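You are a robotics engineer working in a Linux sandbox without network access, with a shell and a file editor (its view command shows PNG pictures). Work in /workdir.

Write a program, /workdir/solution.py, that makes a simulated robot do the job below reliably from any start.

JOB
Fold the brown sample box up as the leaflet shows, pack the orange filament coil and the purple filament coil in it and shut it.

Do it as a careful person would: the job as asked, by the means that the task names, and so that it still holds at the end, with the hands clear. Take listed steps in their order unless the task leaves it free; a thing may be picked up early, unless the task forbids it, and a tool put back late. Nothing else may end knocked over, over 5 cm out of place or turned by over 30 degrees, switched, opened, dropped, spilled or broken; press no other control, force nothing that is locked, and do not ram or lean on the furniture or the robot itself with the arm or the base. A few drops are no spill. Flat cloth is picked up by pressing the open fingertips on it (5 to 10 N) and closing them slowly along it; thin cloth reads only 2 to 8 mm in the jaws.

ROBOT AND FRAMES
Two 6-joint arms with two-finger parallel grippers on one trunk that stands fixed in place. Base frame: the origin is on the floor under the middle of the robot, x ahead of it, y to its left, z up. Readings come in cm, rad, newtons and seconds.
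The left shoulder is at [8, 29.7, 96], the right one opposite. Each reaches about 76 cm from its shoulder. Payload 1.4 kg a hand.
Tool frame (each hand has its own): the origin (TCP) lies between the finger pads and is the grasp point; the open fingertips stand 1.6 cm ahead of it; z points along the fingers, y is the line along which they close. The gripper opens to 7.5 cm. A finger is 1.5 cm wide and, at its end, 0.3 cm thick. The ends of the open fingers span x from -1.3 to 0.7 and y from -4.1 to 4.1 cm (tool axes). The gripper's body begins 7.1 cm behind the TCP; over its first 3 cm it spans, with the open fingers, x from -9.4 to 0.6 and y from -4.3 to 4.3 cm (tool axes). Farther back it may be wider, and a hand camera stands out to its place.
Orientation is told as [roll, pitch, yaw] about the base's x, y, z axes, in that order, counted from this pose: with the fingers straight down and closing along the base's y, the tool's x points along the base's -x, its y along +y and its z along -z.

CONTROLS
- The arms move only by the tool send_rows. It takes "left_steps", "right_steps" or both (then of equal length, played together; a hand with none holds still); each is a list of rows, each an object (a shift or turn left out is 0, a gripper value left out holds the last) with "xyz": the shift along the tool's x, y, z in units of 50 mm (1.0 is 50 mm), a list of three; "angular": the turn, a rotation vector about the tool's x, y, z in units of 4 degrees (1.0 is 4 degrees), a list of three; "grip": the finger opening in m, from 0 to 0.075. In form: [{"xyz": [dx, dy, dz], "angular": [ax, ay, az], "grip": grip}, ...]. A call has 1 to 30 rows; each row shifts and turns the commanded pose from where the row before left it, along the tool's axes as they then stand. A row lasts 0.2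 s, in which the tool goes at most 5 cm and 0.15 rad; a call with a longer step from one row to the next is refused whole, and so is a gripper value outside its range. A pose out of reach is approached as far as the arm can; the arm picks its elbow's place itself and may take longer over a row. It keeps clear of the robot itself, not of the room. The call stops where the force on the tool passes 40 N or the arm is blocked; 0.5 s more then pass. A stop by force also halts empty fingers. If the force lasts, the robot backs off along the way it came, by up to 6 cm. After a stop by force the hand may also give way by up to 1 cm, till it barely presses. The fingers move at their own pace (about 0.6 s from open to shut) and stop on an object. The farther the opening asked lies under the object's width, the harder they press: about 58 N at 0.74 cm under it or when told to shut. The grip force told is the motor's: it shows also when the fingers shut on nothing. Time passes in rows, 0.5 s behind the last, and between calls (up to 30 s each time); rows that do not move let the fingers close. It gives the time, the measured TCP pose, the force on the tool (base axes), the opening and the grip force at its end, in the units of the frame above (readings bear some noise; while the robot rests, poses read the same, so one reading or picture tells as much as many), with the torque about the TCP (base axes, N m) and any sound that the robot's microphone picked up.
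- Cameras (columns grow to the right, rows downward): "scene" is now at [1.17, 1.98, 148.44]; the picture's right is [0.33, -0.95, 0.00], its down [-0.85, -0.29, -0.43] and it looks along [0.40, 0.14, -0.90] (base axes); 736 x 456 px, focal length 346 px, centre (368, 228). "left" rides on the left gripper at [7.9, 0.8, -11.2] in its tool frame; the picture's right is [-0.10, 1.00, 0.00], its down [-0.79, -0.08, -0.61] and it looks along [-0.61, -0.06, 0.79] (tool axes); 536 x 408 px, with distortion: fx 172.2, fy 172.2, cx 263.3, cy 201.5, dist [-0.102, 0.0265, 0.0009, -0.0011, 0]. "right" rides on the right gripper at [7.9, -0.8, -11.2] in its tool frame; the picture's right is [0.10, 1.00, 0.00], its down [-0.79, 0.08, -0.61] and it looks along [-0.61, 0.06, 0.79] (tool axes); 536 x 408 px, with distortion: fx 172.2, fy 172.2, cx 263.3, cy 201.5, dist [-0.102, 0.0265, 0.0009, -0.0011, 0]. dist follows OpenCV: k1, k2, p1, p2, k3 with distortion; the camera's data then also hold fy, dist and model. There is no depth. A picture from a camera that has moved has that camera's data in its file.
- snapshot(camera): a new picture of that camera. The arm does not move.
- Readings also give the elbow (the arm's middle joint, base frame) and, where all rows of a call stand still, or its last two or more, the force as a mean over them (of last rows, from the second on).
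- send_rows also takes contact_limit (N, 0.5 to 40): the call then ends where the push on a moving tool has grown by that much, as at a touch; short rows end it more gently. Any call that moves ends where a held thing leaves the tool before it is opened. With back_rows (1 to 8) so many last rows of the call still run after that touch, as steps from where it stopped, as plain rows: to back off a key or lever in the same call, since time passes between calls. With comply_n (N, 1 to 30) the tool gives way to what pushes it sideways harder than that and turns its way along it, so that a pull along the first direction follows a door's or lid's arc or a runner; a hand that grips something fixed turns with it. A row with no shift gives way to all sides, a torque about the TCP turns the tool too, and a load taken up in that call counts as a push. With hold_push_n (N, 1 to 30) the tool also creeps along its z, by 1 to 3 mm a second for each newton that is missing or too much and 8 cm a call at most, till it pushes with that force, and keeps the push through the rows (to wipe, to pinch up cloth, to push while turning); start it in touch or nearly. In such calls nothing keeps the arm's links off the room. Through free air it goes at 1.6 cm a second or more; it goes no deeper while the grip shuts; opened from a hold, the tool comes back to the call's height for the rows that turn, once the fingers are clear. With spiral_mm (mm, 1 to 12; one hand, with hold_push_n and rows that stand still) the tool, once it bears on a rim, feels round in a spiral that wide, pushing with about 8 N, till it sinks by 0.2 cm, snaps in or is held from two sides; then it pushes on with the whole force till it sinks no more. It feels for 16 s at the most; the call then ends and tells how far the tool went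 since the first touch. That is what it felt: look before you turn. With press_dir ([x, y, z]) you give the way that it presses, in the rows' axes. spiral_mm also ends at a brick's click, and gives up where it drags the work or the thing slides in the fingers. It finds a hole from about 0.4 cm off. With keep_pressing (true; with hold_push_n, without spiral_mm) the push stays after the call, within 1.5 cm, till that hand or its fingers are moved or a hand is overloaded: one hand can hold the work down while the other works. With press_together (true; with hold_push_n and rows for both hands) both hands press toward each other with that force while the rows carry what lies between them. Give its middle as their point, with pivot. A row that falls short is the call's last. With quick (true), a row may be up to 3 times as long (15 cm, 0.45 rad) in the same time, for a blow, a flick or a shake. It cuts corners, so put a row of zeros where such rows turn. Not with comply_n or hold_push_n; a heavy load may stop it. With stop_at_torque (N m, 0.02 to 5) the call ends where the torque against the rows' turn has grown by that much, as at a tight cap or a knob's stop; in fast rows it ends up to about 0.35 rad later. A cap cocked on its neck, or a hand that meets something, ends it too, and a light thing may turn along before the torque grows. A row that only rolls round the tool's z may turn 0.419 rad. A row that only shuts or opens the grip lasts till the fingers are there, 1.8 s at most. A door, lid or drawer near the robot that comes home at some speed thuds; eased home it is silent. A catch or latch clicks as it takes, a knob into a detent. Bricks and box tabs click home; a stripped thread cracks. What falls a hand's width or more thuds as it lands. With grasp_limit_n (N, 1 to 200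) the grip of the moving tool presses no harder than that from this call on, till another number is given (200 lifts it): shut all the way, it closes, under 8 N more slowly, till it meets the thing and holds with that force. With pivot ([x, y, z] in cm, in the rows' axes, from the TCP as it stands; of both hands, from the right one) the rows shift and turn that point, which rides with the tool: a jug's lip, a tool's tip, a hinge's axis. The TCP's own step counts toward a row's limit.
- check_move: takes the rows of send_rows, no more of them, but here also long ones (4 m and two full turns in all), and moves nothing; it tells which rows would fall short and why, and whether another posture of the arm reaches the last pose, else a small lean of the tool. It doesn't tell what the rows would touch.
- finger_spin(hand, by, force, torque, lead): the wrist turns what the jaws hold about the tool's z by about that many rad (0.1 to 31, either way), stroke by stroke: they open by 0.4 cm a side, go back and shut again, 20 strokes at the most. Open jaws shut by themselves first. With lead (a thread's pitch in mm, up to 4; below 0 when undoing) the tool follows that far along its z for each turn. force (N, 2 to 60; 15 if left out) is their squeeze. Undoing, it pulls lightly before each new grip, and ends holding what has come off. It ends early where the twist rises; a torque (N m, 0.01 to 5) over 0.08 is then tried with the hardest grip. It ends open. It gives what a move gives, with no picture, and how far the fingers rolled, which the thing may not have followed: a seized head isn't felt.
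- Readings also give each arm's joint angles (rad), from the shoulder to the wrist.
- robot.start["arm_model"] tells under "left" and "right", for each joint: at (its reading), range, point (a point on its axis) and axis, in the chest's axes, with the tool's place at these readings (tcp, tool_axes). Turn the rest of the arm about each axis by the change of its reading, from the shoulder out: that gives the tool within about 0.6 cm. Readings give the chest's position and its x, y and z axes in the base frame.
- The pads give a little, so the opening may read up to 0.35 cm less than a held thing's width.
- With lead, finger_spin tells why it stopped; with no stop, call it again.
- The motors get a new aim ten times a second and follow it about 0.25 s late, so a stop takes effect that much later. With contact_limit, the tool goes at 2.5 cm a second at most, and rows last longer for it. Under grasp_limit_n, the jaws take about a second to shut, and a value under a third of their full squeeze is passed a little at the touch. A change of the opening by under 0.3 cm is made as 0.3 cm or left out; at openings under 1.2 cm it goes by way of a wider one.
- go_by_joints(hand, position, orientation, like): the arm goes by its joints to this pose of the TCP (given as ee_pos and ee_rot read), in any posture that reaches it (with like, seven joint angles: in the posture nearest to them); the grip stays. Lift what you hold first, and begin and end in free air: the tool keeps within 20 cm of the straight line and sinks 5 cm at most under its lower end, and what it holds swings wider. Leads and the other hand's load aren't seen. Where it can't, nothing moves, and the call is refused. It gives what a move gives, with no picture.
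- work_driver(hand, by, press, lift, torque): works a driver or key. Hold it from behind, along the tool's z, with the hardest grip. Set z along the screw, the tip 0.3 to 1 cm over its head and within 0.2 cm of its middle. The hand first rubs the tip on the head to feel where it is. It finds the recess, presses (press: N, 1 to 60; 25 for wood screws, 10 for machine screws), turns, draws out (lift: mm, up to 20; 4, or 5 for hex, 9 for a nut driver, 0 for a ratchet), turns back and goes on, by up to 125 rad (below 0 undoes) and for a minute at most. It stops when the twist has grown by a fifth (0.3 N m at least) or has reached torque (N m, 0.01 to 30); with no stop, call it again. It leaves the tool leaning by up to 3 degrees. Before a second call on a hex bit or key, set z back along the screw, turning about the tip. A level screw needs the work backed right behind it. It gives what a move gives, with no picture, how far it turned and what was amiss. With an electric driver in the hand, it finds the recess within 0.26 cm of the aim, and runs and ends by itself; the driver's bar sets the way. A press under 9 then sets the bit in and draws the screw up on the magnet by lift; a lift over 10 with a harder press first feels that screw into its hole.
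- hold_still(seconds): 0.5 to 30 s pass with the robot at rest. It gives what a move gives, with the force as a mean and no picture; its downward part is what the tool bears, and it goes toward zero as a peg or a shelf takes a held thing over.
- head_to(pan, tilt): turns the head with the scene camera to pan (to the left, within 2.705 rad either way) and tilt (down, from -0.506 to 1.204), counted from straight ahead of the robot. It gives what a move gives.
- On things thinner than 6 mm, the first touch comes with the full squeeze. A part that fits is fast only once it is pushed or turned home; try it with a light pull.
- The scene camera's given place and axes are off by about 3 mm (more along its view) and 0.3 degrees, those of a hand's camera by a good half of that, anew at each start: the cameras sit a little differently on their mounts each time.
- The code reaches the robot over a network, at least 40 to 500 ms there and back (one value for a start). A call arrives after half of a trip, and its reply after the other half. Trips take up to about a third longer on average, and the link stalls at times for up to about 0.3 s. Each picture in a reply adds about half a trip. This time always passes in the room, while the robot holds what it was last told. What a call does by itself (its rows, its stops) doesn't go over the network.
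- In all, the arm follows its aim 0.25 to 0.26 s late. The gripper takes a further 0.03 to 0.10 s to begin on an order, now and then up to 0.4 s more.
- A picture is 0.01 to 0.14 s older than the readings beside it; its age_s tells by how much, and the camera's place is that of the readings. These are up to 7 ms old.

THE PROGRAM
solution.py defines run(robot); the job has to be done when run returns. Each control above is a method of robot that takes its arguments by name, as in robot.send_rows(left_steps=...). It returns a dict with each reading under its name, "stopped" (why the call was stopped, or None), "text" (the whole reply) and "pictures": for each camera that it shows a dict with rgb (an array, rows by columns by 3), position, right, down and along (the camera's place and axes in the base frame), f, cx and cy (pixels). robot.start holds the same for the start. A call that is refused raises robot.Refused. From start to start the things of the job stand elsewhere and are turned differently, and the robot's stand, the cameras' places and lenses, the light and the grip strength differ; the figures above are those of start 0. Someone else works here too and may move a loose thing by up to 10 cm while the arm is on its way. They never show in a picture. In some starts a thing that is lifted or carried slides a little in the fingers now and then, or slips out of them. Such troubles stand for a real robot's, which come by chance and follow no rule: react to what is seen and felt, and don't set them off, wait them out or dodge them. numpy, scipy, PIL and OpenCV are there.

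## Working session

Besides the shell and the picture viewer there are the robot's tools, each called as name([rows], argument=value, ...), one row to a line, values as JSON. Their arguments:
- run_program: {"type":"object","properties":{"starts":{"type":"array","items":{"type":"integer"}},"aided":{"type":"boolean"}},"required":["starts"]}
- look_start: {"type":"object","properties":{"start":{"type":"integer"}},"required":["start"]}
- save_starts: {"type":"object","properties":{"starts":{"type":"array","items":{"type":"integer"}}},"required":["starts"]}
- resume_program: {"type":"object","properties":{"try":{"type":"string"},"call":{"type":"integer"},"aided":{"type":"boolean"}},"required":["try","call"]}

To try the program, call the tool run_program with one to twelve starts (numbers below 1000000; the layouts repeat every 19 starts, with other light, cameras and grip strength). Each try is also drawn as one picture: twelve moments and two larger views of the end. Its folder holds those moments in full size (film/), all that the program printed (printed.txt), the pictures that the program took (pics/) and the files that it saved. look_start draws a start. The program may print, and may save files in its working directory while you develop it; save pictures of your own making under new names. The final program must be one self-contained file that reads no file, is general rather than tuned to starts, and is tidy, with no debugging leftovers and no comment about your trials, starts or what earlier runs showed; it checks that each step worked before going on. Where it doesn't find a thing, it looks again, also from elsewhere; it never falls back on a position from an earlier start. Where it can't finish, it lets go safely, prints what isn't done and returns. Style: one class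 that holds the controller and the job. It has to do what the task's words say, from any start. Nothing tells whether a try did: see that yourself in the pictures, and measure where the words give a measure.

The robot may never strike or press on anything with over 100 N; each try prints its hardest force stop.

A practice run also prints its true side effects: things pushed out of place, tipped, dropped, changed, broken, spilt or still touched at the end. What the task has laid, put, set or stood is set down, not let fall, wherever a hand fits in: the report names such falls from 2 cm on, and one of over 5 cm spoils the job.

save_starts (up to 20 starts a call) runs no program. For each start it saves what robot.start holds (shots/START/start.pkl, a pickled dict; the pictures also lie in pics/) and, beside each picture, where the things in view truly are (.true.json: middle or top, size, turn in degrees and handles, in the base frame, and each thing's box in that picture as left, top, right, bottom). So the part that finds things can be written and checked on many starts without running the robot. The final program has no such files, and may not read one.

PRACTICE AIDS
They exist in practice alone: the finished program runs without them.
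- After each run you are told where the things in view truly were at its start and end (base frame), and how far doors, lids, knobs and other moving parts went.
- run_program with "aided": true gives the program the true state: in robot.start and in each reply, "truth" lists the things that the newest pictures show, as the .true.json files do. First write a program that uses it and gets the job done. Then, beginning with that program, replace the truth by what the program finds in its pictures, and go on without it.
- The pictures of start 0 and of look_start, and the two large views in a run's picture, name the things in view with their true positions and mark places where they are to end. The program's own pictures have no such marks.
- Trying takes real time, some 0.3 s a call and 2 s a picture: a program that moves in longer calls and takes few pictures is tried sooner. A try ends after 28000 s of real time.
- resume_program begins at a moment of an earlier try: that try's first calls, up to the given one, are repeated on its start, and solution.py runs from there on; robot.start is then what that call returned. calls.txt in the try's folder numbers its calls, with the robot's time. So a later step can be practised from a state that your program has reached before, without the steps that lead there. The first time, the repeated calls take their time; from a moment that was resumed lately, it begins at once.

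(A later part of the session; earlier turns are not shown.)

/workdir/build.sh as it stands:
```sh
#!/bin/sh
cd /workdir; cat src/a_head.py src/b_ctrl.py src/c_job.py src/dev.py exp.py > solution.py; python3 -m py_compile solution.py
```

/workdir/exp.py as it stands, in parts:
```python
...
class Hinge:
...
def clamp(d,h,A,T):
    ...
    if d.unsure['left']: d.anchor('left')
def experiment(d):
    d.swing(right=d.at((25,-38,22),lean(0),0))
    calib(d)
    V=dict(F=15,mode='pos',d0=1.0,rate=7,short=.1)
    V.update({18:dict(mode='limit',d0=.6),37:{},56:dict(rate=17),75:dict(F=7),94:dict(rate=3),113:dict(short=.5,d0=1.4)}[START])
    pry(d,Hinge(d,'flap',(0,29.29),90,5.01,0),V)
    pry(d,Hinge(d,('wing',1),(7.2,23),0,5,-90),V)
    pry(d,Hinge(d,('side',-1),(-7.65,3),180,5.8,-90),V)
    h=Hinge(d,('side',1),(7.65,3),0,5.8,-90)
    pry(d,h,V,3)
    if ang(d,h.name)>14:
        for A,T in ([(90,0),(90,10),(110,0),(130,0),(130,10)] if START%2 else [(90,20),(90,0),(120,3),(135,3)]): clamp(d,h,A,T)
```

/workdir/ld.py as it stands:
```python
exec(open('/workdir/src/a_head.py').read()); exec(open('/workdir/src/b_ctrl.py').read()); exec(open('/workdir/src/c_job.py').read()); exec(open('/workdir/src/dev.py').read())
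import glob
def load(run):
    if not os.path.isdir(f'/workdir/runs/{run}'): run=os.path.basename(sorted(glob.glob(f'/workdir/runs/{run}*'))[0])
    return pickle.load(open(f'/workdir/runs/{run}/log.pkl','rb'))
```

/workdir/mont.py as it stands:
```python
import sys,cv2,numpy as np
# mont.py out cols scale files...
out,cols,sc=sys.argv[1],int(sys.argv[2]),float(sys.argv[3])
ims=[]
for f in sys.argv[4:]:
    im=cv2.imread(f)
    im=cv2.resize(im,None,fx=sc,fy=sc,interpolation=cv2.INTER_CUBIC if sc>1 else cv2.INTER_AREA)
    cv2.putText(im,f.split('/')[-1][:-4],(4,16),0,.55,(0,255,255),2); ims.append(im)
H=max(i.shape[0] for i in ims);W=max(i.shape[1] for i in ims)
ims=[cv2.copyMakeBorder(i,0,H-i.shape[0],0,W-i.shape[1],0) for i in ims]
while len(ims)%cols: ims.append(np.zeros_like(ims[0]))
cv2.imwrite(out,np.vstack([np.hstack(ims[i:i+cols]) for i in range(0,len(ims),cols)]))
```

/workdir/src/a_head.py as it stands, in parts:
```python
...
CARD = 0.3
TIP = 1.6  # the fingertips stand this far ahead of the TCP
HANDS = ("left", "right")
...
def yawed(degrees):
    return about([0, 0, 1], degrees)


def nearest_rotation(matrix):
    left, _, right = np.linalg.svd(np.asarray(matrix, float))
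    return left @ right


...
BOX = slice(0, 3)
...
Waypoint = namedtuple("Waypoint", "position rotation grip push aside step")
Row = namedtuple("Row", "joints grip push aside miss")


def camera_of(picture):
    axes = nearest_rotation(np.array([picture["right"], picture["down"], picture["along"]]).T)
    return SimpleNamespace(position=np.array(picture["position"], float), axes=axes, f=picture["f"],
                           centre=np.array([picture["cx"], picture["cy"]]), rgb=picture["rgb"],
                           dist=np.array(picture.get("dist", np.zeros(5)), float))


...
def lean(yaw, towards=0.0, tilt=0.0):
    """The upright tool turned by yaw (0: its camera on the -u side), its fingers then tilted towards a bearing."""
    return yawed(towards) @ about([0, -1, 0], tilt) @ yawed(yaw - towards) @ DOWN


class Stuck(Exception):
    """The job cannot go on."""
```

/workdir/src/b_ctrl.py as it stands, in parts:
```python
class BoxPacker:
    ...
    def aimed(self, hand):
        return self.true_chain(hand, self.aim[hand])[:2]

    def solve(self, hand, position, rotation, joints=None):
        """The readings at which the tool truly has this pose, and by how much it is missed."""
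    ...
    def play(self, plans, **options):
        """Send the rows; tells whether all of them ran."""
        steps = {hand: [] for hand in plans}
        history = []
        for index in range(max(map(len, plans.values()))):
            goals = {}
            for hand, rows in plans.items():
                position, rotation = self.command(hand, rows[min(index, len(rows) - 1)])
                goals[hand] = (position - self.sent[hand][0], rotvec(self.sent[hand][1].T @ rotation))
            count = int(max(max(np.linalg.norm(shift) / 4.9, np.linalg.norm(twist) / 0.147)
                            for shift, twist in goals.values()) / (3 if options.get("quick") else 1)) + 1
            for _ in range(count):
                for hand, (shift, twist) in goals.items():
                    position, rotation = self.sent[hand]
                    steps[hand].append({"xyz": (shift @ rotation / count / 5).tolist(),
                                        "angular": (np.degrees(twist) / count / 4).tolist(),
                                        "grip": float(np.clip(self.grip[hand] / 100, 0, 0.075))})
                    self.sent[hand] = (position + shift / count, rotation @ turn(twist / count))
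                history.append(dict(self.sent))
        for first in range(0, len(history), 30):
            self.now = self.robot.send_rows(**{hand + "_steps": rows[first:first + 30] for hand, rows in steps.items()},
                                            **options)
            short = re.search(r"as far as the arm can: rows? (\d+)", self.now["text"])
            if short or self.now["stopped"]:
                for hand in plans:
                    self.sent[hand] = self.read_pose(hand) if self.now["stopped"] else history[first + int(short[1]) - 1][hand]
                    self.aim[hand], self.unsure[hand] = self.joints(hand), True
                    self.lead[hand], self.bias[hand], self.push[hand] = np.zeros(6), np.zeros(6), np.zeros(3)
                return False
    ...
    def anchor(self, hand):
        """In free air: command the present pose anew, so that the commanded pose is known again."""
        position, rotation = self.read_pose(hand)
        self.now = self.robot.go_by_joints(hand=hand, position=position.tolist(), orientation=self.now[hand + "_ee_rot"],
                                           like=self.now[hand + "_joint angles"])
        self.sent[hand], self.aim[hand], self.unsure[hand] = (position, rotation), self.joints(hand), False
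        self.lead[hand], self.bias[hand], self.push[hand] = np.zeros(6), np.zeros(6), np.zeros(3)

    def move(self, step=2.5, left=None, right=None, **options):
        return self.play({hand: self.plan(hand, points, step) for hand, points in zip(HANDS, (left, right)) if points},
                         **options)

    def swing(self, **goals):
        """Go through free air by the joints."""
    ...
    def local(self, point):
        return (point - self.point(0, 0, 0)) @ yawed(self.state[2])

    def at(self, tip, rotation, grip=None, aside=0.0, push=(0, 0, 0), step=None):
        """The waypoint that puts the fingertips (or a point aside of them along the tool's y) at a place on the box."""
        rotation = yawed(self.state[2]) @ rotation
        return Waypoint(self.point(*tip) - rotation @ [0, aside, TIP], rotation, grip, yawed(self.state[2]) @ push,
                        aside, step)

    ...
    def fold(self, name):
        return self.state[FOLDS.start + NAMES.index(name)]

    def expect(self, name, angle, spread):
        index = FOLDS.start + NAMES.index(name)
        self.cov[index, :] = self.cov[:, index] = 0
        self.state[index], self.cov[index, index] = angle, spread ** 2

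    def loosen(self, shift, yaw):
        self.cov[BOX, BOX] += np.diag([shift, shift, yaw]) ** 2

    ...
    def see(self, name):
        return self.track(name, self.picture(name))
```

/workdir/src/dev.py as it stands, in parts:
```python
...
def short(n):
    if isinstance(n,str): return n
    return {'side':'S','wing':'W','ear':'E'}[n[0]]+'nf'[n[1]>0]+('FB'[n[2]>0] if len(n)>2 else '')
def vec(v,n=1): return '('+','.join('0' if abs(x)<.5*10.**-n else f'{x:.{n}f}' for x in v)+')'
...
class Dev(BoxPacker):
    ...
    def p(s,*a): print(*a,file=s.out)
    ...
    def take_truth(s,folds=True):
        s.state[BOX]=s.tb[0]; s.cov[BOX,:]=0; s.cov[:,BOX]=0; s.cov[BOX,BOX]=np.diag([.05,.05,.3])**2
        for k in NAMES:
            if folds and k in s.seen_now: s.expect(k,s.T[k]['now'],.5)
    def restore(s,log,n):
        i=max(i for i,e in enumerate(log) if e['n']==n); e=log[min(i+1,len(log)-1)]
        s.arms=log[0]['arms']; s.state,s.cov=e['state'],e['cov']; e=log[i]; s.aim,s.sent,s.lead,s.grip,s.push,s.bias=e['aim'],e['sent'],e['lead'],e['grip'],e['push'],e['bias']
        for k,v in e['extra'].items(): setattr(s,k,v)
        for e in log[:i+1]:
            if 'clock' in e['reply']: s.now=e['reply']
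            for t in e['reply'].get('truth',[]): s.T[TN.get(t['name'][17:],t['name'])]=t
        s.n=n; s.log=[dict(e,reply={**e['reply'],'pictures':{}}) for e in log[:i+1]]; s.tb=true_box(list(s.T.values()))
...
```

```bash
cd /workdir; for s in 37 75 94 113; do echo == $s; grep -E "PRY|down|shut|roll|TEXT" runs/012_start$s/trace.txt | cut -c1-100 | awk '/PRY/{n=0} {n++} n<=4' ; done; grep -E "clamp|over|free" runs/012_start94/trace.txt | tail -12 | cut -c1-100
```

```text
== 37
PRY flap
     down outer 5.97,0.12 inner -0.73,0.31 gap 6.7 grip 0.1 Fz 22 moved -0.0 angle 0.1
     shut outer 5.20,0.16 inner 0.11,0.35 gap 5.1 grip 0.5 Fz 20 moved -0.2 angle 1.7
     roll outer 4.14,2.73 inner -0.15,0.36 gap 4.9 grip 4.3 Fz 22 moved -0.2 angle 35.0
PRY ('wing', 1)
     down outer 5.64,-0.01 inner -0.98,0.24 gap 6.63 grip 0.1 Fz 19 moved 0.0 angle 0.4
     shut outer 4.86,0.00 inner -0.37,0.25 gap 5.24 grip 5.2 Fz 19 moved -0.0 angle 0.2
     roll outer 3.48,2.30 inner -0.63,0.11 gap 4.66 grip 0.0 Fz 12 moved -0.1 angle 0.3
PRY ('side', -1)
     down outer 6.44,0.21 inner -1.00,0.52 gap 7.45 grip 0.0 Fz 23 moved -0.0 angle 0.0
     shut outer 6.01,0.20 inner -0.03,0.37 gap 6.05 grip 9.1 Fz 22 moved 0.2 angle 0.1
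     roll outer 4.60,3.23 inner -0.27,0.44 gap 5.61 grip 2.6 Fz 16 moved 0.1 angle 33.1
PRY ('side', 1)
     down outer 6.49,0.07 inner -0.95,0.42 gap 7.45 grip 0.0 Fz 19 moved -0.0 angle 0.2
     shut outer 5.84,0.06 inner -0.20,0.38 gap 6.05 grip 9.8 Fz 19 moved 0.1 angle 0.8
     roll outer 4.50,2.95 inner -0.30,0.33 gap 5.47 grip 0.1 Fz 14 moved -0.0 angle 0.1
== 75
PRY flap
     down outer 5.98,0.34 inner -0.70,0.49 gap 6.68 grip 0.0 Fz 14 moved -0.0 angle 0.1
     shut outer 5.13,0.31 inner -0.13,0.49 gap 5.26 grip 9.0 Fz 12 moved -0.0 angle 0.4
     roll outer 4.10,2.91 inner -0.00,0.58 gap 4.72 grip 0.0 Fz 12 moved -0.1 angle 6.9
PRY ('wing', 1)
     down outer 5.75,0.29 inner -0.90,0.51 gap 6.66 grip 0.0 Fz 13 moved -0.0 angle 0.2
     shut outer 5.02,0.32 inner -0.23,0.53 gap 5.26 grip 5.6 Fz 12 moved -0.0 angle 0.2
     roll outer 3.68,2.74 inner -0.44,0.43 gap 4.72 grip 0.2 Fz 7 moved -0.0 angle 1.1
PRY ('side', -1)
     down outer 6.61,0.33 inner -0.85,0.67 gap 7.47 grip 0.1 Fz 16 moved 0.0 angle 0.0
     shut outer 5.97,0.32 inner -0.03,0.52 gap 6.01 grip 6.7 Fz 16 moved 0.3 angle -0.0
     roll outer 4.59,3.36 inner -0.18,0.65 gap 5.49 grip 0.0 Fz 8 moved 0.2 angle 6.5
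PRY ('side', 1)
     down outer 6.34,0.31 inner -1.12,0.60 gap 7.47 grip 0.0 Fz 11 moved -0.0 angle 0.1
     shut outer 5.84,0.35 inner -0.18,0.61 gap 6.02 grip 7.8 Fz 10 moved -0.1 angle 0.4
     roll outer 4.66,3.33 inner -0.13,0.65 gap 5.49 grip 0.0 Fz 8 moved -0.2 angle 0.0
== 94
PRY flap
     down outer 6.03,0.18 inner -0.59,0.36 gap 6.62 grip 0.0 Fz 19 moved 0.0 angle 0.1
     shut outer 5.17,0.18 inner -0.28,0.36 gap 5.45 grip 15.7 Fz 20 moved 0.2 angle 0.4
     roll outer 4.04,2.68 inner -0.01,0.38 gap 4.66 grip 10.7 Fz 21 moved -0.0 angle 33.2
PRY ('wing', 1)
     down outer 5.47,-0.04 inner -1.20,0.23 gap 6.68 grip 0.0 Fz 20 moved -0.0 angle 0.4
     shut outer 5.04,0.02 inner -0.21,0.26 gap 5.26 grip 8.6 Fz 18 moved -0.1 angle 1.3
     roll outer 3.70,2.54 inner -0.53,0.19 gap 4.84 grip 4.3 Fz 13 moved -0.1 angle 35.7
PRY ('side', -1)
     down outer 6.68,0.17 inner -0.73,0.49 gap 7.42 grip 0.1 Fz 23 moved -0.0 angle -0.0
     shut outer 6.01,0.16 inner -0.07,0.35 gap 6.08 grip 8.1 Fz 23 moved 0.3 angle 0.5
     roll outer 4.52,3.22 inner -0.45,0.40 gap 5.71 grip 5.4 Fz 17 moved 0.3 angle 34.4
PRY ('side', 1)
     down outer 6.29,0.05 inner -1.12,0.37 gap 7.42 grip 0.0 Fz 18 moved -0.0 angle 0.3
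     shut outer 5.77,0.05 inner -0.44,0.33 gap 6.21 grip 14.5 Fz 18 moved -0.0 angle 1.1
     roll outer 4.59,3.10 inner -0.30,0.37 gap 5.6 grip 3.9 Fz 13 moved -0.1 angle 33.8
== 113
PRY flap
     down outer 5.80,-0.11 inner -1.25,0.08 gap 7.05 grip 0.0 Fz 19 moved 0.0 angle 0.1
     shut outer 4.73,-0.08 inner -1.08,0.11 gap 5.82 grip 13.6 Fz 21 moved 0.4 angle 0.1
     roll outer 3.61,2.59 inner -0.79,0.13 gap 5.04 grip 0.0 Fz 19 moved 0.2 angle 1.3
PRY ('wing', 1)
     down outer 5.80,-0.17 inner -1.37,0.09 gap 7.17 grip 0.1 Fz 18 moved -0.0 angle 0.2
     shut outer 5.20,-0.10 inner -0.38,0.12 gap 5.58 grip 5.1 Fz 18 moved -0.0 angle 1.2
     roll outer 3.65,2.56 inner -0.80,0.06 gap 5.1 grip 0.0 Fz 11 moved -0.0 angle 5.2
PRY ('side', -1)
     down outer 6.56,-0.01 inner -0.88,0.30 gap 7.44 grip 0.1 Fz 22 moved -0.0 angle 0.2
     shut outer 6.01,-0.02 inner -0.40,0.19 gap 6.42 grip 3.9 Fz 21 moved 0.3 angle 0.3
     roll outer 4.31,3.17 inner -0.92,0.22 gap 6.0 grip 1.2 Fz 16 moved 0.3 angle 36.2
PRY ('side', 1)
     down outer 6.74,-0.05 inner -0.75,0.22 gap 7.5 grip 0.2 Fz 20 moved -0.0 angle 0.2
     shut outer 5.84,-0.04 inner -0.64,0.22 gap 6.48 grip 10.1 Fz 18 moved 0.3 angle 0.2
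     roll outer 4.24,3.08 inner -0.93,0.21 gap 5.91 grip 0.0 Fz 13 moved 0.3 angle 8.4
     clamp outer -0.00,4.05 inner -0.23,4.04 gap 0.23 grip 33.4 Fz 1 moved 0.6 angle 90.6
     over outer -0.09,3.91 inner -0.32,3.91 gap 0.23 grip 33.5 Fz 4 moved 0.6 angle 90.7
     free outer 5.67,8.67 inner -1.37,8.60 gap 7.04 grip 0.1 Fz -1 moved -1.9 angle 52.5
     clamp outer 0.31,0.74 inner -0.03,0.75 gap 0.34 grip 6.0 Fz -1 moved -0.4 angle 85.8
     over outer 0.26,0.73 inner -0.08,0.73 gap 0.34 grip 5.7 Fz 1 moved -0.4 angle 85.9
     free outer 4.83,8.66 inner -2.15,8.60 gap 6.98 grip 0.2 Fz 0 moved -1.2 angle 52.5
     clamp outer 0.24,0.77 inner -0.08,0.77 gap 0.32 grip 6.7 Fz -1 moved -0.5 angle 85.9
     over outer 0.02,0.94 inner -0.35,0.76 gap 0.41 grip 9.8 Fz 1 moved -2.0 angle 111.3
     free outer 6.06,9.19 inner -0.91,9.15 gap 6.97 grip 0.0 Fz 0 moved -2.5 angle 63.4
     clamp outer 0.75,3.08 inner 0.53,3.12 gap 0.22 grip 49.7 Fz 6 moved -0.5 angle 78.3
     over outer -2.27,2.12 inner -2.42,1.97 gap 0.22 grip 49.3 Fz 8 moved -0.5 angle 135.1
     free outer 5.51,9.14 inner -1.55,9.11 gap 7.06 grip 0.0 Fz -0 moved -1.8 angle 77.2
```

```bash
cd /workdir && cat > feas.py <<'E'
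exec(open('/workdir/ld.py').read())
class Fake:
    Refused=Exception
    def __init__(s,n=18): s.start=pickle.load(open(f'/workdir/shots/{n}/start.pkl','rb'))
def mk(n=18):
    b=BoxPacker(Fake(n)); return b
def miss(b,h,wp,j=None):
    j=np.array([0,.6,1.2,1.0,1.57,0]) if j is None else j
    return b.solve(h,wp.position,wp.rotation,j)
if __name__=='__main__':
    b=mk(); print(b.arms['left'].limits.T, b.aim)
    for h in HANDS:
      for yaw in (-90,90):
        print(h,yaw,'max tilt toward -x with tips at w=3; rows y, cols x=26..50')
        for y in (-10,0,10,20,30,45):
            row=[]
            for x in range(26,52,4):
                b.state[:3]=x,y,0; best=-9; j=b.aim[h]
                for t in range(0,80,5):
                    j,m=miss(b,h,b.at((0,0,3),lean(yaw,180,t)),j)
                    if m<.3: best=t
                row.append(best)
            print(y,row)
E
python3 feas.py
```

```text
[[-2.58 -1.54  0.03 -1.54  0.03 -2.06]
 [ 3.02  2.06  3.05  1.54  3.11  2.06]] {'left': array([0.36, 0.35, 1.53, 1.26, 1.57, 0.35]), 'right': array([-0.64,  0.41,  1.44,  1.28,  1.58, -0.62])}
left -90 max tilt toward -x with tips at w=3; rows y, cols x=26..50
-10 [20, 10, 0, -9, -9, -9, -9]
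0 [40, 30, 25, 15, 10, 0, -9]
10 [45, 40, 35, 25, 20, 15, 5]
20 [50, 45, 40, 30, 25, 20, 15]
30 [55, 45, 40, 35, 30, 20, 15]
45 [55, 45, 40, 35, 25, 20, 15]
left 90 max tilt toward -x with tips at w=3; rows y, cols x=26..50
-10 [-9, -9, -9, -9, -9, -9, -9]
0 [-9, -9, -9, -9, -9, -9, -9]
10 [50, 45, 40, 30, 25, 20, 15]
20 [55, 45, 40, 35, 30, 20, 15]
30 [55, 45, 40, 35, 30, 20, 15]
45 [50, 45, 35, 30, 25, 15, 10]
right -90 max tilt toward -x with tips at w=3; rows y, cols x=26..50
-10 [50, 45, 40, 30, 25, 20, 15]
0 [-9, -9, -9, -9, -9, -9, -9]
10 [-9, -9, -9, -9, -9, -9, -9]
20 [-9, -9, -9, -9, -9, -9, -9]
30 [-9, -9, -9, -9, -9, -9, -9]
45 [-9, -9, -9, -9, -9, -9, -9]
right 90 max tilt toward -x with tips at w=3; rows y, cols x=26..50
-10 [45, 40, 35, 25, 20, 15, 5]
0 [40, 30, 25, 15, 10, 0, -9]
10 [20, 10, 0, -9, -9, -9, -9]
20 [-9, -9, -9, -9, -9, -9, -9]
30 [-9, -9, -9, -9, -9, -9, -9]
45 [-9, -9, -9, -9, -9, -9, -9]
```

```bash
cd /workdir && tail -4 runs/012_start94/calls.txt | cut -c1-60; python3 - <<'E'
s=open('exp.py').read()
s=s[:s.index('def experiment')]+'''RESUME=('012_start94',86)
def experiment(d):
    h=Hinge(d,('side',1),(7.65,3),0,5.8,-90)
    for A,T in [(150,3),(162,10)]: clamp(d,h,A,T)
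    d.take_truth(); d.see('left'); d.see('scene')
'''
open('exp.py','w').write(s)
E
./build.sh
```

```text
84 191.9 s send_rows
85 195.5 s hold_still
86 199.6 s send_rows
87 204.2 s hold_still
```

resume_program(try="012_start94", call=86, aided=true)

```text
start 94: the program ran to its end; ended at 247 s after 17 calls; force stops 0; side effects: sample box right side is still touched; picture: runs/013_start94/film.png
truly, at the start (base frame, cm): brown sample box middle [40.6, 9.7, 74.1], turned 4.0 degrees; orange filament coil middle [24.6, -18.2, 74.8], turned -127.0 degrees; brown sample box inside top [40.6, 9.9, 74.3], turned 4.0 degrees; purple filament coil middle [56.6, -15.0, 74.8], turned 155.0 degrees; brown sample box inner wall middle [42.0, -7.7, 74.1], turned to -0.0 degrees (shut 90.0, open 0.0); brown sample box left side middle [30.1, 8.9, 74.1], turned to -0.0 degrees (shut 90.0, open 0.0); brown sample box left back ear middle [29.3, 19.6, 74.1], turned to 0.0 degrees (shut 90.0, open 0.0); brown sample box wall top middle [41.7, -4.5, 74.1], turned to -0.0 degrees (shut 90.0, open 0.0); brown sample box left front ear middle [31.0, -1.8, 74.1], turned to -0.0 degrees (shut 90.0, open 0.0); brown sample box back wall middle [39.8, 20.8, 74.1], turned to -0.0 degrees (shut 90.0, open 0.0); brown sample box front wall middle [41.5, -1.3, 74.1], turned to -0.0 degrees (shut 90.0, open 0.0); brown sample box left lid wing middle [29.5, 30.9, 74.1], turned to 0.0 degrees (shut 90.0, open 0.0); brown sample box lid middle [38.9, 31.3, 74.1], turned to 0.0 degrees (shut 90.0, open 0.0); brown sample box right front ear middle [52.0, -0.2, 74.1], turned to -0.0 degrees (shut 90.0, open 0.0); brown sample box right side middle [51.2, 10.5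, 74.1], turned to -0.0 degrees (shut 90.0, open 0.0); brown sample box right back ear middle [50.3, 21.3, 74.1], turned to 0.0 degrees (shut 90.0, open 0.0)
truly, at the end (base frame, cm): brown sample box middle [29.6, 9.7, 74.1], turned 1.0 degrees; orange filament coil middle [24.6, -18.2, 74.8], turned -127.0 degrees; brown sample box inside top [29.6, 9.9, 74.3], turned 1.0 degrees; purple filament coil middle [56.6, -15.0, 74.8], turned 155.0 degrees; brown sample box right side middle [35.3, 9.8, 76.3], turned to 131.2 degrees (shut 90.0, open 0.0); brown sample box right back ear middle [35.5, 20.5, 76.6], turned to -8.4 degrees (shut 90.0, open 0.0); brown sample box back wall middle [29.5, 20.8, 74.1], turned to 0.0 degrees (shut 90.0, open 0.0); brown sample box right front ear middle [35.8, -1.0, 76.6], turned to -8.3 degrees (shut 90.0, open 0.0); brown sample box front wall middle [29.7, -1.4, 74.1], turned to -0.0 degrees (shut 90.0, open 0.0); brown sample box left side middle [19.3, 9.6, 75.3], turned to 23.5 degrees (shut 90.0, open 0.0); brown sample box left back ear middle [19.2, 20.4, 75.3], turned to 0.0 degrees (shut 90.0, open 0.0); brown sample box wall top middle [29.7, -4.6, 74.2], turned to 0.0 degrees (shut 90.0, open 0.0); brown sample box lid middle [29.3, 31.3, 74.1], turned to -0.0 degrees (shut 90.0, open 0.0); brown sample box right lid wing middle [38.6, 31.8, 75.1], turned to 26.2 degrees (shut 90.0, open 0.0); brown sample box left front ear middle [19.4, -1.2, 75.3], turned to -0.0 degrees (shut 90.0, open 0.0); brown sample box inner wall middle [29.8, -7.8, 74.2], turned to -0.1 degrees (shut 90.0, open 0.0)
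truly, parts that move: brown sample box inner wall turns from 90 (shut) to 0 (open) degrees: -0 at the start, -0.1 to -0 on the way, -0.1 at the end; brown sample box left side turns from 90 (shut) to 0 (open) degrees: -0 at the start, -0 to 34.4 on the way, 23.5 at the end; brown sample box left back ear turns from 90 (shut) to 0 (open) degrees: 0 at the start, 0 to 0.1 on the way, 0 at the end; brown sample box wall top turns from 90 (shut) to 0 (open) degrees: -0 at the start, -0.1 to 0.1 on the way, 0 at the end; brown sample box left front ear turns from 90 (shut) to 0 (open) degrees: -0 at the start, -0 to 0.2 on the way, -0 at the end; brown sample box back wall turns from 90 (shut) to 0 (open) degrees: -0 at the start, -0.5 to 0.3 on the way, 0 at the end; brown sample box front wall turns from 90 (shut) to 0 (open) degrees: -0 at the start, -0 to 0.7 on the way, -0 at the end; brown sample box left lid wing turns from 90 (shut) to 0 (open) degrees: 0 at the start, 0 to 0.4 on the way, 0.4 at the end
147(3s)>85>85 145(10s)>132>131
```

```bash
cd /workdir; cut -c1-170 runs/013_start94/trace.txt; python3 mont.py v/a.png 2 1.2 runs/013_start94/pics/*left.png runs/013_start94/pics/*scene.png; ls runs/013_start94/pics
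```

```text
RESUMED ('012_start94', 86) ee diff ['(0.01,0,-0.03)', '(-0.01,-0.01,0.02)']
#87 t=201 L(9.3,3.0,9.0) d(0.2,-0.2,0) F(-7,3,1) g6.0 flap=24? Sn=24 Sf=77 Wf=26 | box(32.1,9.7,1.8)
#88 t=202 L(8.2,3.0,3.3) d(-0.1,-0.1,-0.3) F(0,2,1) g6.0 flap=24? Sn=24 Sf=77 Wf=26 | box(32.1,9.7,1.8)
#89 t=203 L(8.2,3.0,3.3) d(0,-0.3,-0.4) F(1,1,6) g0.2 flap=24? Sn=24 Sf=79 Wf=26 | box(32.1,9.7,1.6)
     clamp outer 0.62,2.84 inner 0.40,2.88 gap 0.22 grip 49.7 Fz 6 moved 0.0 angle 79.2
#90 t=208 L(4.9,3.0,1.7) d(-0.2,0,0.1) F(-1,-1,11) g0.3 flap=24? Sn=24 Sf=144 Wf=26 EfF=-10 EfB=-10 | box(31.5,9.7,2.2) tilt1
     over outer -2.32,1.93 inner -2.48,1.67 gap 0.31 grip 50.2 Fz 11 moved -0.6 angle 143.5
   REST 3 flap=24? Sn=24 Sf=147 Wf=26 EfF=-24 EfB=-24 | box(31.5,9.7,2.2) tilt1
#92 t=216 L(7.7,3.0,9.1) d(0,-0.1,0) F(-7,4,0) g7.0 flap=24? Sn=24 Sf=85 Wf=26 EfF=-8 EfB=-9 | box(30.4,9.4,0.9)
     free outer 5.32,8.95 inner -1.71,9.25 gap 7.04 grip 0.1 Fz -0 moved -1.7 angle 85.4
   REST 4 flap=24? Sn=24 Sf=85 Wf=26 EfF=-8 EfB=-9 | box(30.4,9.4,0.9)
#94 t=222 L(8.4,3.0,9.1) d(0.1,-0.1,0) F(-6,3,0) g6.0 flap=24? Sn=24 Sf=85 Wf=26 EfF=-8 EfB=-9 | box(30.4,9.4,0.9)
#95 t=223 L(7.9,3.0,3.3) d(-0.1,-0.1,-0.3) F(1,1,2) g6.0 flap=24? Sn=24 Sf=85 Wf=26 EfF=-8 EfB=-9 | box(30.4,9.4,0.9)
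#96 t=224 L(7.9,3.0,3.3) d(0.1,-0.3,-0.3) F(1,0,6) g0.2 flap=24? Sn=24 Sf=83 Wf=26 EfF=-8 EfB=-9 | box(30.5,9.4,0.7)
     clamp outer 0.41,2.99 inner 0.19,3.02 gap 0.22 grip 49.9 Fz 6 moved 0.1 angle 83.3
   TEXT left hand OOR: row 19 (row 19: the arm would meet the robot's body; short by 0.2 cm and 0.07 rad)
#97 t=229 L(4.7,3.0,1.6) d(0,0,0) F(0,-1,7) g0.2 flap=24? Sn=24 Sf=144 Wf=26 EfF=-15 EfB=-15 | box(30.0,9.5,0.7)
     over outer -2.44,1.73 inner -2.58,1.55 gap 0.23 grip 50.0 Fz 7 moved -0.4 angle 144.0
   REST 10 flap=24? Sn=24 Sf=145 Wf=26 EfF=-20 EfB=-21 | box(30.0,9.5,0.7)
   TEXT left hand OOR: row 3 (row 3: the arm would meet the robot's body; short by 0.1 cm and 0.07 rad)
#99 t=241 L(4.9,3.2,1.9) d(0,0,0) F(1,-1,2) g1.8 flap=24? Sn=24 Sf=132 Wf=26 EfF=-8 EfB=-8 | box(29.6,9.7,0.7)
     free outer -1.46,2.71 inner -2.49,1.18 gap 1.84 grip 0.1 Fz 2 moved -0.8 angle 131.7
   REST 4 flap=24? Sn=24 Sf=131 Wf=26 EfF=-8 EfB=-8 | box(29.6,9.7,0.7)
#102 see left share 0.53 (0.1s) est flap=24 Sn=24 Sf=131 Wf=26 EfF=-8 EfB=-8 (29.6,9.7,0.7) TRUE flap=24? Sn=24 Sf=131 Wf=26 EfF=-8 EfB=-8 | box(29.6,9.7,0.7)
#103 see scene share 0.68 (0.1s) est flap=24 Sn=24 Sf=131 Wf=26 EfF=-8 EfB=-8 (29.6,9.7,0.7) TRUE flap=24? Sn=24 Sf=131 Wf=26 EfF=-8 EfB=-8 | box(29.6,9.7,0.7)
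131_left.json
131_left.png
132_scene.json
132_scene.png
```

View /workdir/v/a.png

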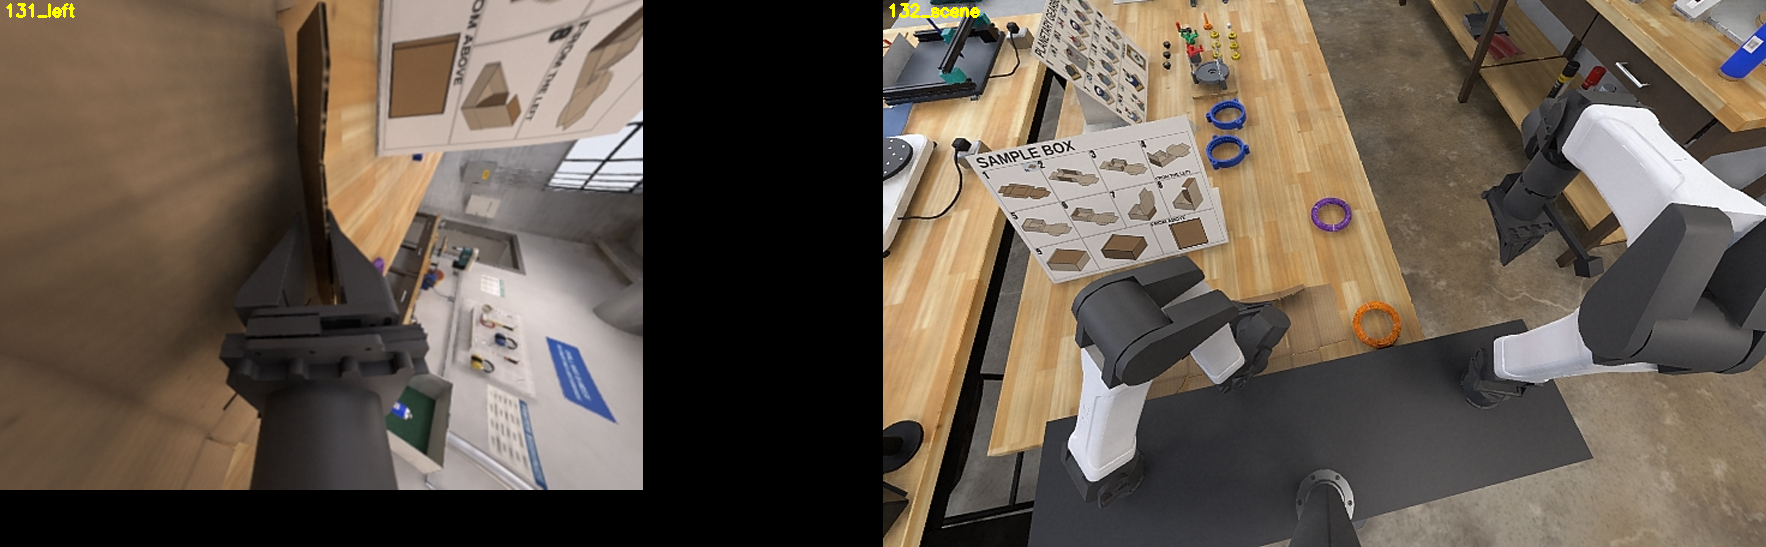

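```bash
cd /workdir && cat > lay.py <<'E'
import json,glob,numpy as np
for n in range(19):
    T={}
    for f in glob.glob(f'shots/{n}/pics/*.true.json'):
        j=json.load(open(f)); j=j if isinstance(j,list) else j.get('things',j)
        for t in j: T[t['name']]=t
    g=lambda k: (np.round(T[k]['centre'][:2]).astype(int).tolist() if k in T else None)
    print(n,'box',g('brown sample box'),T.get('brown sample box',{}).get('yaw'),'or',g('orange filament coil'),'pu',g('purple filament coil'),'leaf',g('leaflet'),T.get('leaflet',{}).get('yaw'))
print(T.get('leaflet'),T['orange filament coil'])
E
python3 lay.py; cat tab.py | head -30; cat vis0.py | head -30
```

```text
0 box [37, 16] -25.0 or [34, -10] pu [61, -4] leaf None None
1 box [36, 13] 29.0 or [29, -26] pu [46, -22] leaf None None
2 box [43, 4] -8.0 or [42, -23] pu [65, -17] leaf None None
3 box [31, 1] 3.0 or [30, -22] pu [61, -15] leaf None None
4 box [32, 28] 2.0 or [32, 1] pu [58, 1] leaf None None
5 box [43, 8] -25.0 or [40, -22] pu [62, -20] leaf None None
6 box [26, 12] -11.0 or [27, -16] pu [48, -13] leaf None None
7 box [38, 8] 36.0 or [26, -18] pu [54, -20] leaf None None
8 box [47, 20] -7.0 or [41, -16] pu [65, -22] leaf None None
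9 box [41, 37] 37.0 or [42, -9] pu [61, -7] leaf None None
10 box [50, 19] -15.0 or [49, -15] pu [68, -10] leaf None None
11 box [38, 7] 23.0 or [27, -19] pu [54, -21] leaf None None
12 box [36, 14] -5.0 or [32, -21] pu [62, -16] leaf None None
13 box [51, 15] 33.0 or [49, -17] pu [66, -15] leaf None None
14 box [48, 17] 25.0 or [48, -13] pu [65, -22] leaf None None
15 box [54, 14] 19.0 or [43, -17] pu [60, -15] leaf None None
16 box [39, 18] 15.0 or [34, -20] pu [50, -17] leaf None None
17 box [46, 10] 3.0 or [41, -21] pu [67, -19] leaf None None
18 box [41, 10] 4.0 or [25, -18] pu [57, -15] leaf None None
None {'name': 'orange filament coil', 'centre': [24.6, -18.2, 74.8], 'size': [10.8, 10.8, 1.7], 'yaw': -127.0, 'tilt': 0, 'foot_top_z': [74.0, 75.7], 'box': [-60, 16, 80, 126]}
import json,pickle,numpy as np
for i in range(19):
    T={}
    for c in ('left','right','scene'):
        for t in json.load(open(f'shots/{i}/pics/000_{c}.true.json'))['things']: T[t['name']]=t
    d=pickle.load(open(f'shots/{i}/start.pkl','rb'))
    b=T['brown sample box']
    print(i,b['centre'],b['size'],b['yaw'],b['foot_top_z'],'O',T['orange filament coil']['centre'],T['orange filament coil']['size'],'P',T['purple filament coil']['centre'],T['purple filament coil']['size'],'L',d['left_ee_pos'],'R',d['right_ee_pos'],d['pictures']['scene']['position'],d['pictures']['scene']['f'],d['head pan, tilt'])
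    if i==0: print(list(T))
    other=[k for k in T if not k.startswith('brown') and 'filament' not in k]
    if other: print(other)
import numpy as np,cv2,pickle,json
from scipy.spatial.transform import Rotation as Rot
from scipy.optimize import least_squares
np.set_printoptions(precision=2,suppress=True,linewidth=200)
class Cam:
    def __init__(s,p):
        s.p=np.array(p['position'],float); R=np.array([p['right'],p['down'],p['along']],float).T
        u,_,vt=np.linalg.svd(R); s.R=u@vt
        s.f=p['f']; s.c=np.array([p['cx'],p['cy']]); s.k=np.array(p.get('dist',np.zeros(5)),float); s.rgb=p.get('rgb')
    def proj(s,P):
        Q=(np.asarray(P,float)-s.p)@s.R; z=np.maximum(Q[...,2],1e-3); x=Q[...,0]/z; y=Q[...,1]/z
        r2=np.minimum(x*x+y*y,20); k1,k2,p1,p2,k3=s.k; g=1+r2*(k1+r2*(k2+r2*k3))
        return np.stack([x*g+2*p1*x*y+p2*(r2+2*x*x),y*g+p1*(r2+2*y*y)+2*p2*x*y],-1)*s.f+s.c
    def ray(s,uv):
        K=np.array([[s.f,0,s.c[0]],[0,s.f,s.c[1]],[0,0,1.]])
        n=cv2.undistortPointsIter(np.array(uv,float).reshape(-1,1,2),K,s.k,None,None,(3,50,1e-9)).reshape(-1,2)
        return np.c_[n,np.ones(len(n))]@s.R.T
    def hit(s,uv,z):
        d=s.ray(uv); return s.p+d*((z-s.p[2])/d[:,2])[:,None]
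def boxT(c,yaw):
    a=np.radians(yaw); return np.array(c,float),np.array([[np.cos(a),-np.sin(a),0],[np.sin(a),np.cos(a),0],[0,0,1]])
def rect(cam,c,R,ur=(-17,17),vr=(-24,37),ppc=25,w=0.15):
    v,u=np.meshgrid(np.arange(vr[1],vr[0],-1/ppc),np.arange(ur[1],ur[0],-1/ppc))
    P=np.stack([u,v,np.full_like(u,w)],-1)@R.T+c
    m=cam.proj(P).astype(np.float32)
    return cv2.remap(cam.rgb[...,::-1],m[...,0],m[...,1],cv2.INTER_CUBIC)
def pics(run,cam=None):
    return [(i,c,p) for i,r in enumerate(pickle.load(open(run+'/log.pkl','rb'))) for c,p in r['pictures'].items() if cam in(None,c)]
```

```bash
cd /workdir && python3 - <<'E'
s=open('src/a_head.py').read()
s=s.replace('''Row = namedtuple("Row", "joints grip push aside miss")
''','''Row = namedtuple("Row", "joints grip push aside miss")

# Where the left hand works on the panels that it raises from the table: a point on the crease, the bearing
# away from it, the panel's width, the tool's yaw, and how far the tool may roll there.
Crease = namedtuple("Crease", "place bearing width yaw roll")
CREASES = {"flap": Crease((0, 29.29), 90, 5.0, 0, 45), "inner": Crease((-2, -14.55), -90, 5.7, 0, 35),
           **{("side", s): Crease((7.65 * s, 3), 90 - 90 * s, 5.8, -90, 45) for s in (-1, 1)},
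           **{("wing", s): Crease((7.2 * s, 23), 90 - 90 * s, 5.0, -90, 45) for s in (-1, 1)}}
''')
s=s.replace('''def nearest_rotation(''','''def polar(radius, degrees):
    return radius * np.array([np.cos(np.radians(degrees)), np.sin(np.radians(degrees))])


def steps(start, end, most):
    """Evenly spaced values after start up to end, at most so far apart."""
    return np.linspace(start, end, int(abs(end - start) / most) + 2)[1:]


def nearest_rotation(''')
open('src/a_head.py','w').write(s)
s=open('src/b_ctrl.py').read()
s=s.replace("steps = {hand: [] for hand in plans}","sends = {hand: [] for hand in plans}").replace("steps[hand].append","sends[hand].append").replace("for hand, rows in steps.items()","for hand, rows in sends.items()")
open('src/b_ctrl.py','w').write(s)
s=open('src/dev.py').read()
s=s.replace("    def restore(s","""    def look(s,*a,**k):
        r=BoxPacker.look(s,*a,**k)
        if s.use_truth: s.take_truth()
        return r
    def tips(s,tag,hand='left'):
        g=s.now[hand+'_finger_gap']; sh=s.local(np.array([*s.tb[0][:2],74])); s.p('     ',tag,vec(s.tip(hand,-g/2)-sh),vec(s.tip(hand,g/2)-sh),'grip',s.now[hand+'_grip_force'])
    def restore(s""")
open('src/dev.py','w').write(s)
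E
cat > src/c_job.py <<'E'

    def look(self, camera="left"):
        return self.see(camera)

    # ---- raising a panel from the table ----

    def angle(self, name):
        return self.fold(name) + (self.fold("top") if name == "inner" else 0)

    def expect_angle(self, name, angle, spread):
        if name == "inner":
            angle, spread = angle / 2, spread / 2
            self.expect("top", angle, 3)
        self.expect(name, angle, spread)

    def jaws(self, name, inner, roll, gap, grip=None, press=0.0, step=None, even=False):
        """The jaws across a crease: the inner fingertip so far out and up from it, the outer one raised by roll."""
        crease = CREASES[name]
        outward = np.append(polar(1, crease.bearing), 0)
        aside = -np.sign(lean(crease.yaw)[:, 1] @ outward) * gap / 2
        point = self.at(np.append(crease.place, inner[1]) + inner[0] * outward, lean(crease.yaw, crease.bearing, roll),
                        gap if grip is None else grip, aside, (0, 0, -press), step)
        return point._replace(aside=0.0) if even else point

    def most_roll(self, name, inner, gap):
        joints = self.aim["left"]
        for roll in range(15, CREASES[name].roll + 1, 5):
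            joints, miss = self.solve("left", *self.jaws(name, inner, roll + 2, gap)[:2], joints)
            if miss > 0.3:
                return max(roll - 5, 15)
        return roll

    def pry(self, name):
        """Pinch the panel between its crease and its edge and roll the hand, until it stays up a little."""
        width = CREASES[name].width
        for _ in range(8):
            out, up = polar(width, self.angle(name))
            if self.angle(name) > 19:
                return
            behind = min(1.0, 6.8 - out)
            gap, most = out + 0.7 + behind, self.most_roll(name, (0, CARD), out)
            path = [self.jaws(name, (-behind, 1.4 + up), -2.3, gap), self.jaws(name, (-behind, CARD), -2.3, gap, step=0.7),
                    self.jaws(name, (-behind, CARD), -2.3, gap, press=16, even=True)]
            path += 3 * [self.jaws(name, (-0.1, CARD), -2.3, out + 0.1, press=16, even=True, step=99)]
            path += [self.jaws(name, (-0.1, CARD), roll, out + 0.1, out - (0.25 if roll < 20 else 0.55), 16, 99)
                     for roll in np.r_[steps(-2.3, 16, 3.2), steps(16, most, 5)]]
            self.move(left=path)
            self.tips('rolled')
            self.move(left=[self.jaws(name, (-0.3, 0.6), most, 7.5), self.jaws(name, (-0.5, 4), 0.7 * most, 7.5),
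                            self.jaws(name, (-1, 5.5), -2, 7.5)])
            if self.unsure["left"]:
                self.anchor("left")
            self.expect_angle(name, self.angle(name) + 10, 8)
            self.loosen(0.3, 0.7)
            self.look()
        raise Stuck(f"the {name} panel does not come off the table")

    def clamp(self, name):
        """Shut the jaws on the raised panel's edge, which stands it upright; gives the fingertips' height."""
        width, start = CREASES[name].width, self.angle(name)
        out, up = polar(width, start)
        depth = min(up - 0.5, 2.0)
        path = [self.jaws(name, (out - 6.2, up + 1.5), 0, 7), self.jaws(name, (out - 6.2, up - depth), 0, 7, step=1)]
        for angle in np.arange(start, 89, 8):
            edge, gap = polar(width, angle), depth / np.tan(np.radians(angle)) + CARD
            gap = min(gap, out + CARD)
            path.append(self.jaws(name, (edge[0] + 0.15 - gap, edge[1] - depth), 0, gap, press=2, step=99))
        path.append(self.jaws(name, (-0.15, width - depth), 0, CARD, 0, 2))
        self.move(left=path)
        return width - depth

    def bend(self, name, radius, angle, seconds):
        """From the clamp: lay the panel over, one fingertip on it and the other holding the box down, and let it set."""
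        def face(angle, side):
            return polar(radius, angle) + polar(side * CARD / 2, angle - 90) + [0, CARD / 2 + (name == "inner") * 0.3]

        def pressing(angle, press):
            inner = np.array([-CREASES[name].width - 1.9, CARD])
            span = face(angle, 1) - inner
            return self.jaws(name, inner, np.degrees(np.arctan2(span[1], span[0])), np.hypot(*span), press=press,
                             step=99, even=True)

        radius -= CARD / 2
        most = self.most_roll(name, face(125, -1), CARD)
        self.move(left=[self.jaws(name, face(90 + roll, -1), roll, CARD, 0, 3, 99) for roll in steps(0, most, 5)])
        self.tips('clamp rolled')
        self.move(left=[pressing(90 + most, 12)._replace(step=1.5)])
        self.tips('anchored')
        self.move(left=[pressing(a, 15) for a in steps(90 + most, angle, 6)])
        self.tips('pressed')
        self.now = self.robot.hold_still(seconds=seconds)
        rest = 0.6 * angle - 3
        out, up = polar(CREASES[name].width, rest)
        self.move(left=[pressing(a, 12) for a in steps(angle, max(rest, 100), 10)]
                  + [self.jaws(name, (out - 5.5, up - 1.5), 8, 7.5), self.jaws(name, (out - 4.5, up + 2), 0, 7.5)])
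        self.expect_angle(name, rest, 5)
        self.loosen(1.0, 2)
        self.look()

    def carry(self, hand, place):
        """Slide the box, which that hand holds, to this x, y and yaw."""
        tip, rotation = self.local(self.aimed(hand)[0]), yawed(-self.state[2]) @ self.aimed(hand)[1]
        self.state[BOX] = place
        self.move(1.5, **{hand: [self.at(tip + rotation[:, 2] * TIP, rotation)]})
        self.loosen(0.5, 1.5)

    def raise_panel(self, name, angle, seconds, place=None):
        self.swing(left=self.jaws(name, (-1, 9), -2, 7.5))
        self.move(left=[self.jaws(name, (-1, 4), -2, 7.5)])
        self.look()
        self.pry(name)
        radius = self.clamp(name)
        if place is not None:
            self.carry("left", place)
        self.bend(name, radius, angle, seconds)
        self.move(left=[self.jaws(name, (-3, 9), 0, 7.5)])
E
cat > exp.py <<'E'
def calib(d):
    d.take_truth()
    for k in range(2):
        d.swing(left=d.at((-3,12+3*k,10-4*k),lean(-10-40*k,-30,15+20*k),0))
        d.see('left')
def experiment(d):
    d.use_truth=True
    d.swing(right=d.at((-8,-45,22),lean(0),0)) if d.take_truth() is None else 0
    calib(d)
    for name,a,t,pl in ((('side',-1),146,4,(40,16,0)),(('side',1),146,4,None),('inner',180,6,None),('flap',175,6,None),(('wing',1),157,3,None),(('wing',-1),157,3,None)):
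        d.p('=====',name); d.raise_panel(name,a,t,pl); print(short(name),round(d.angle(name)),end=' ')
    d.see('scene')
E
./build.sh
```

```text
(no output)
```

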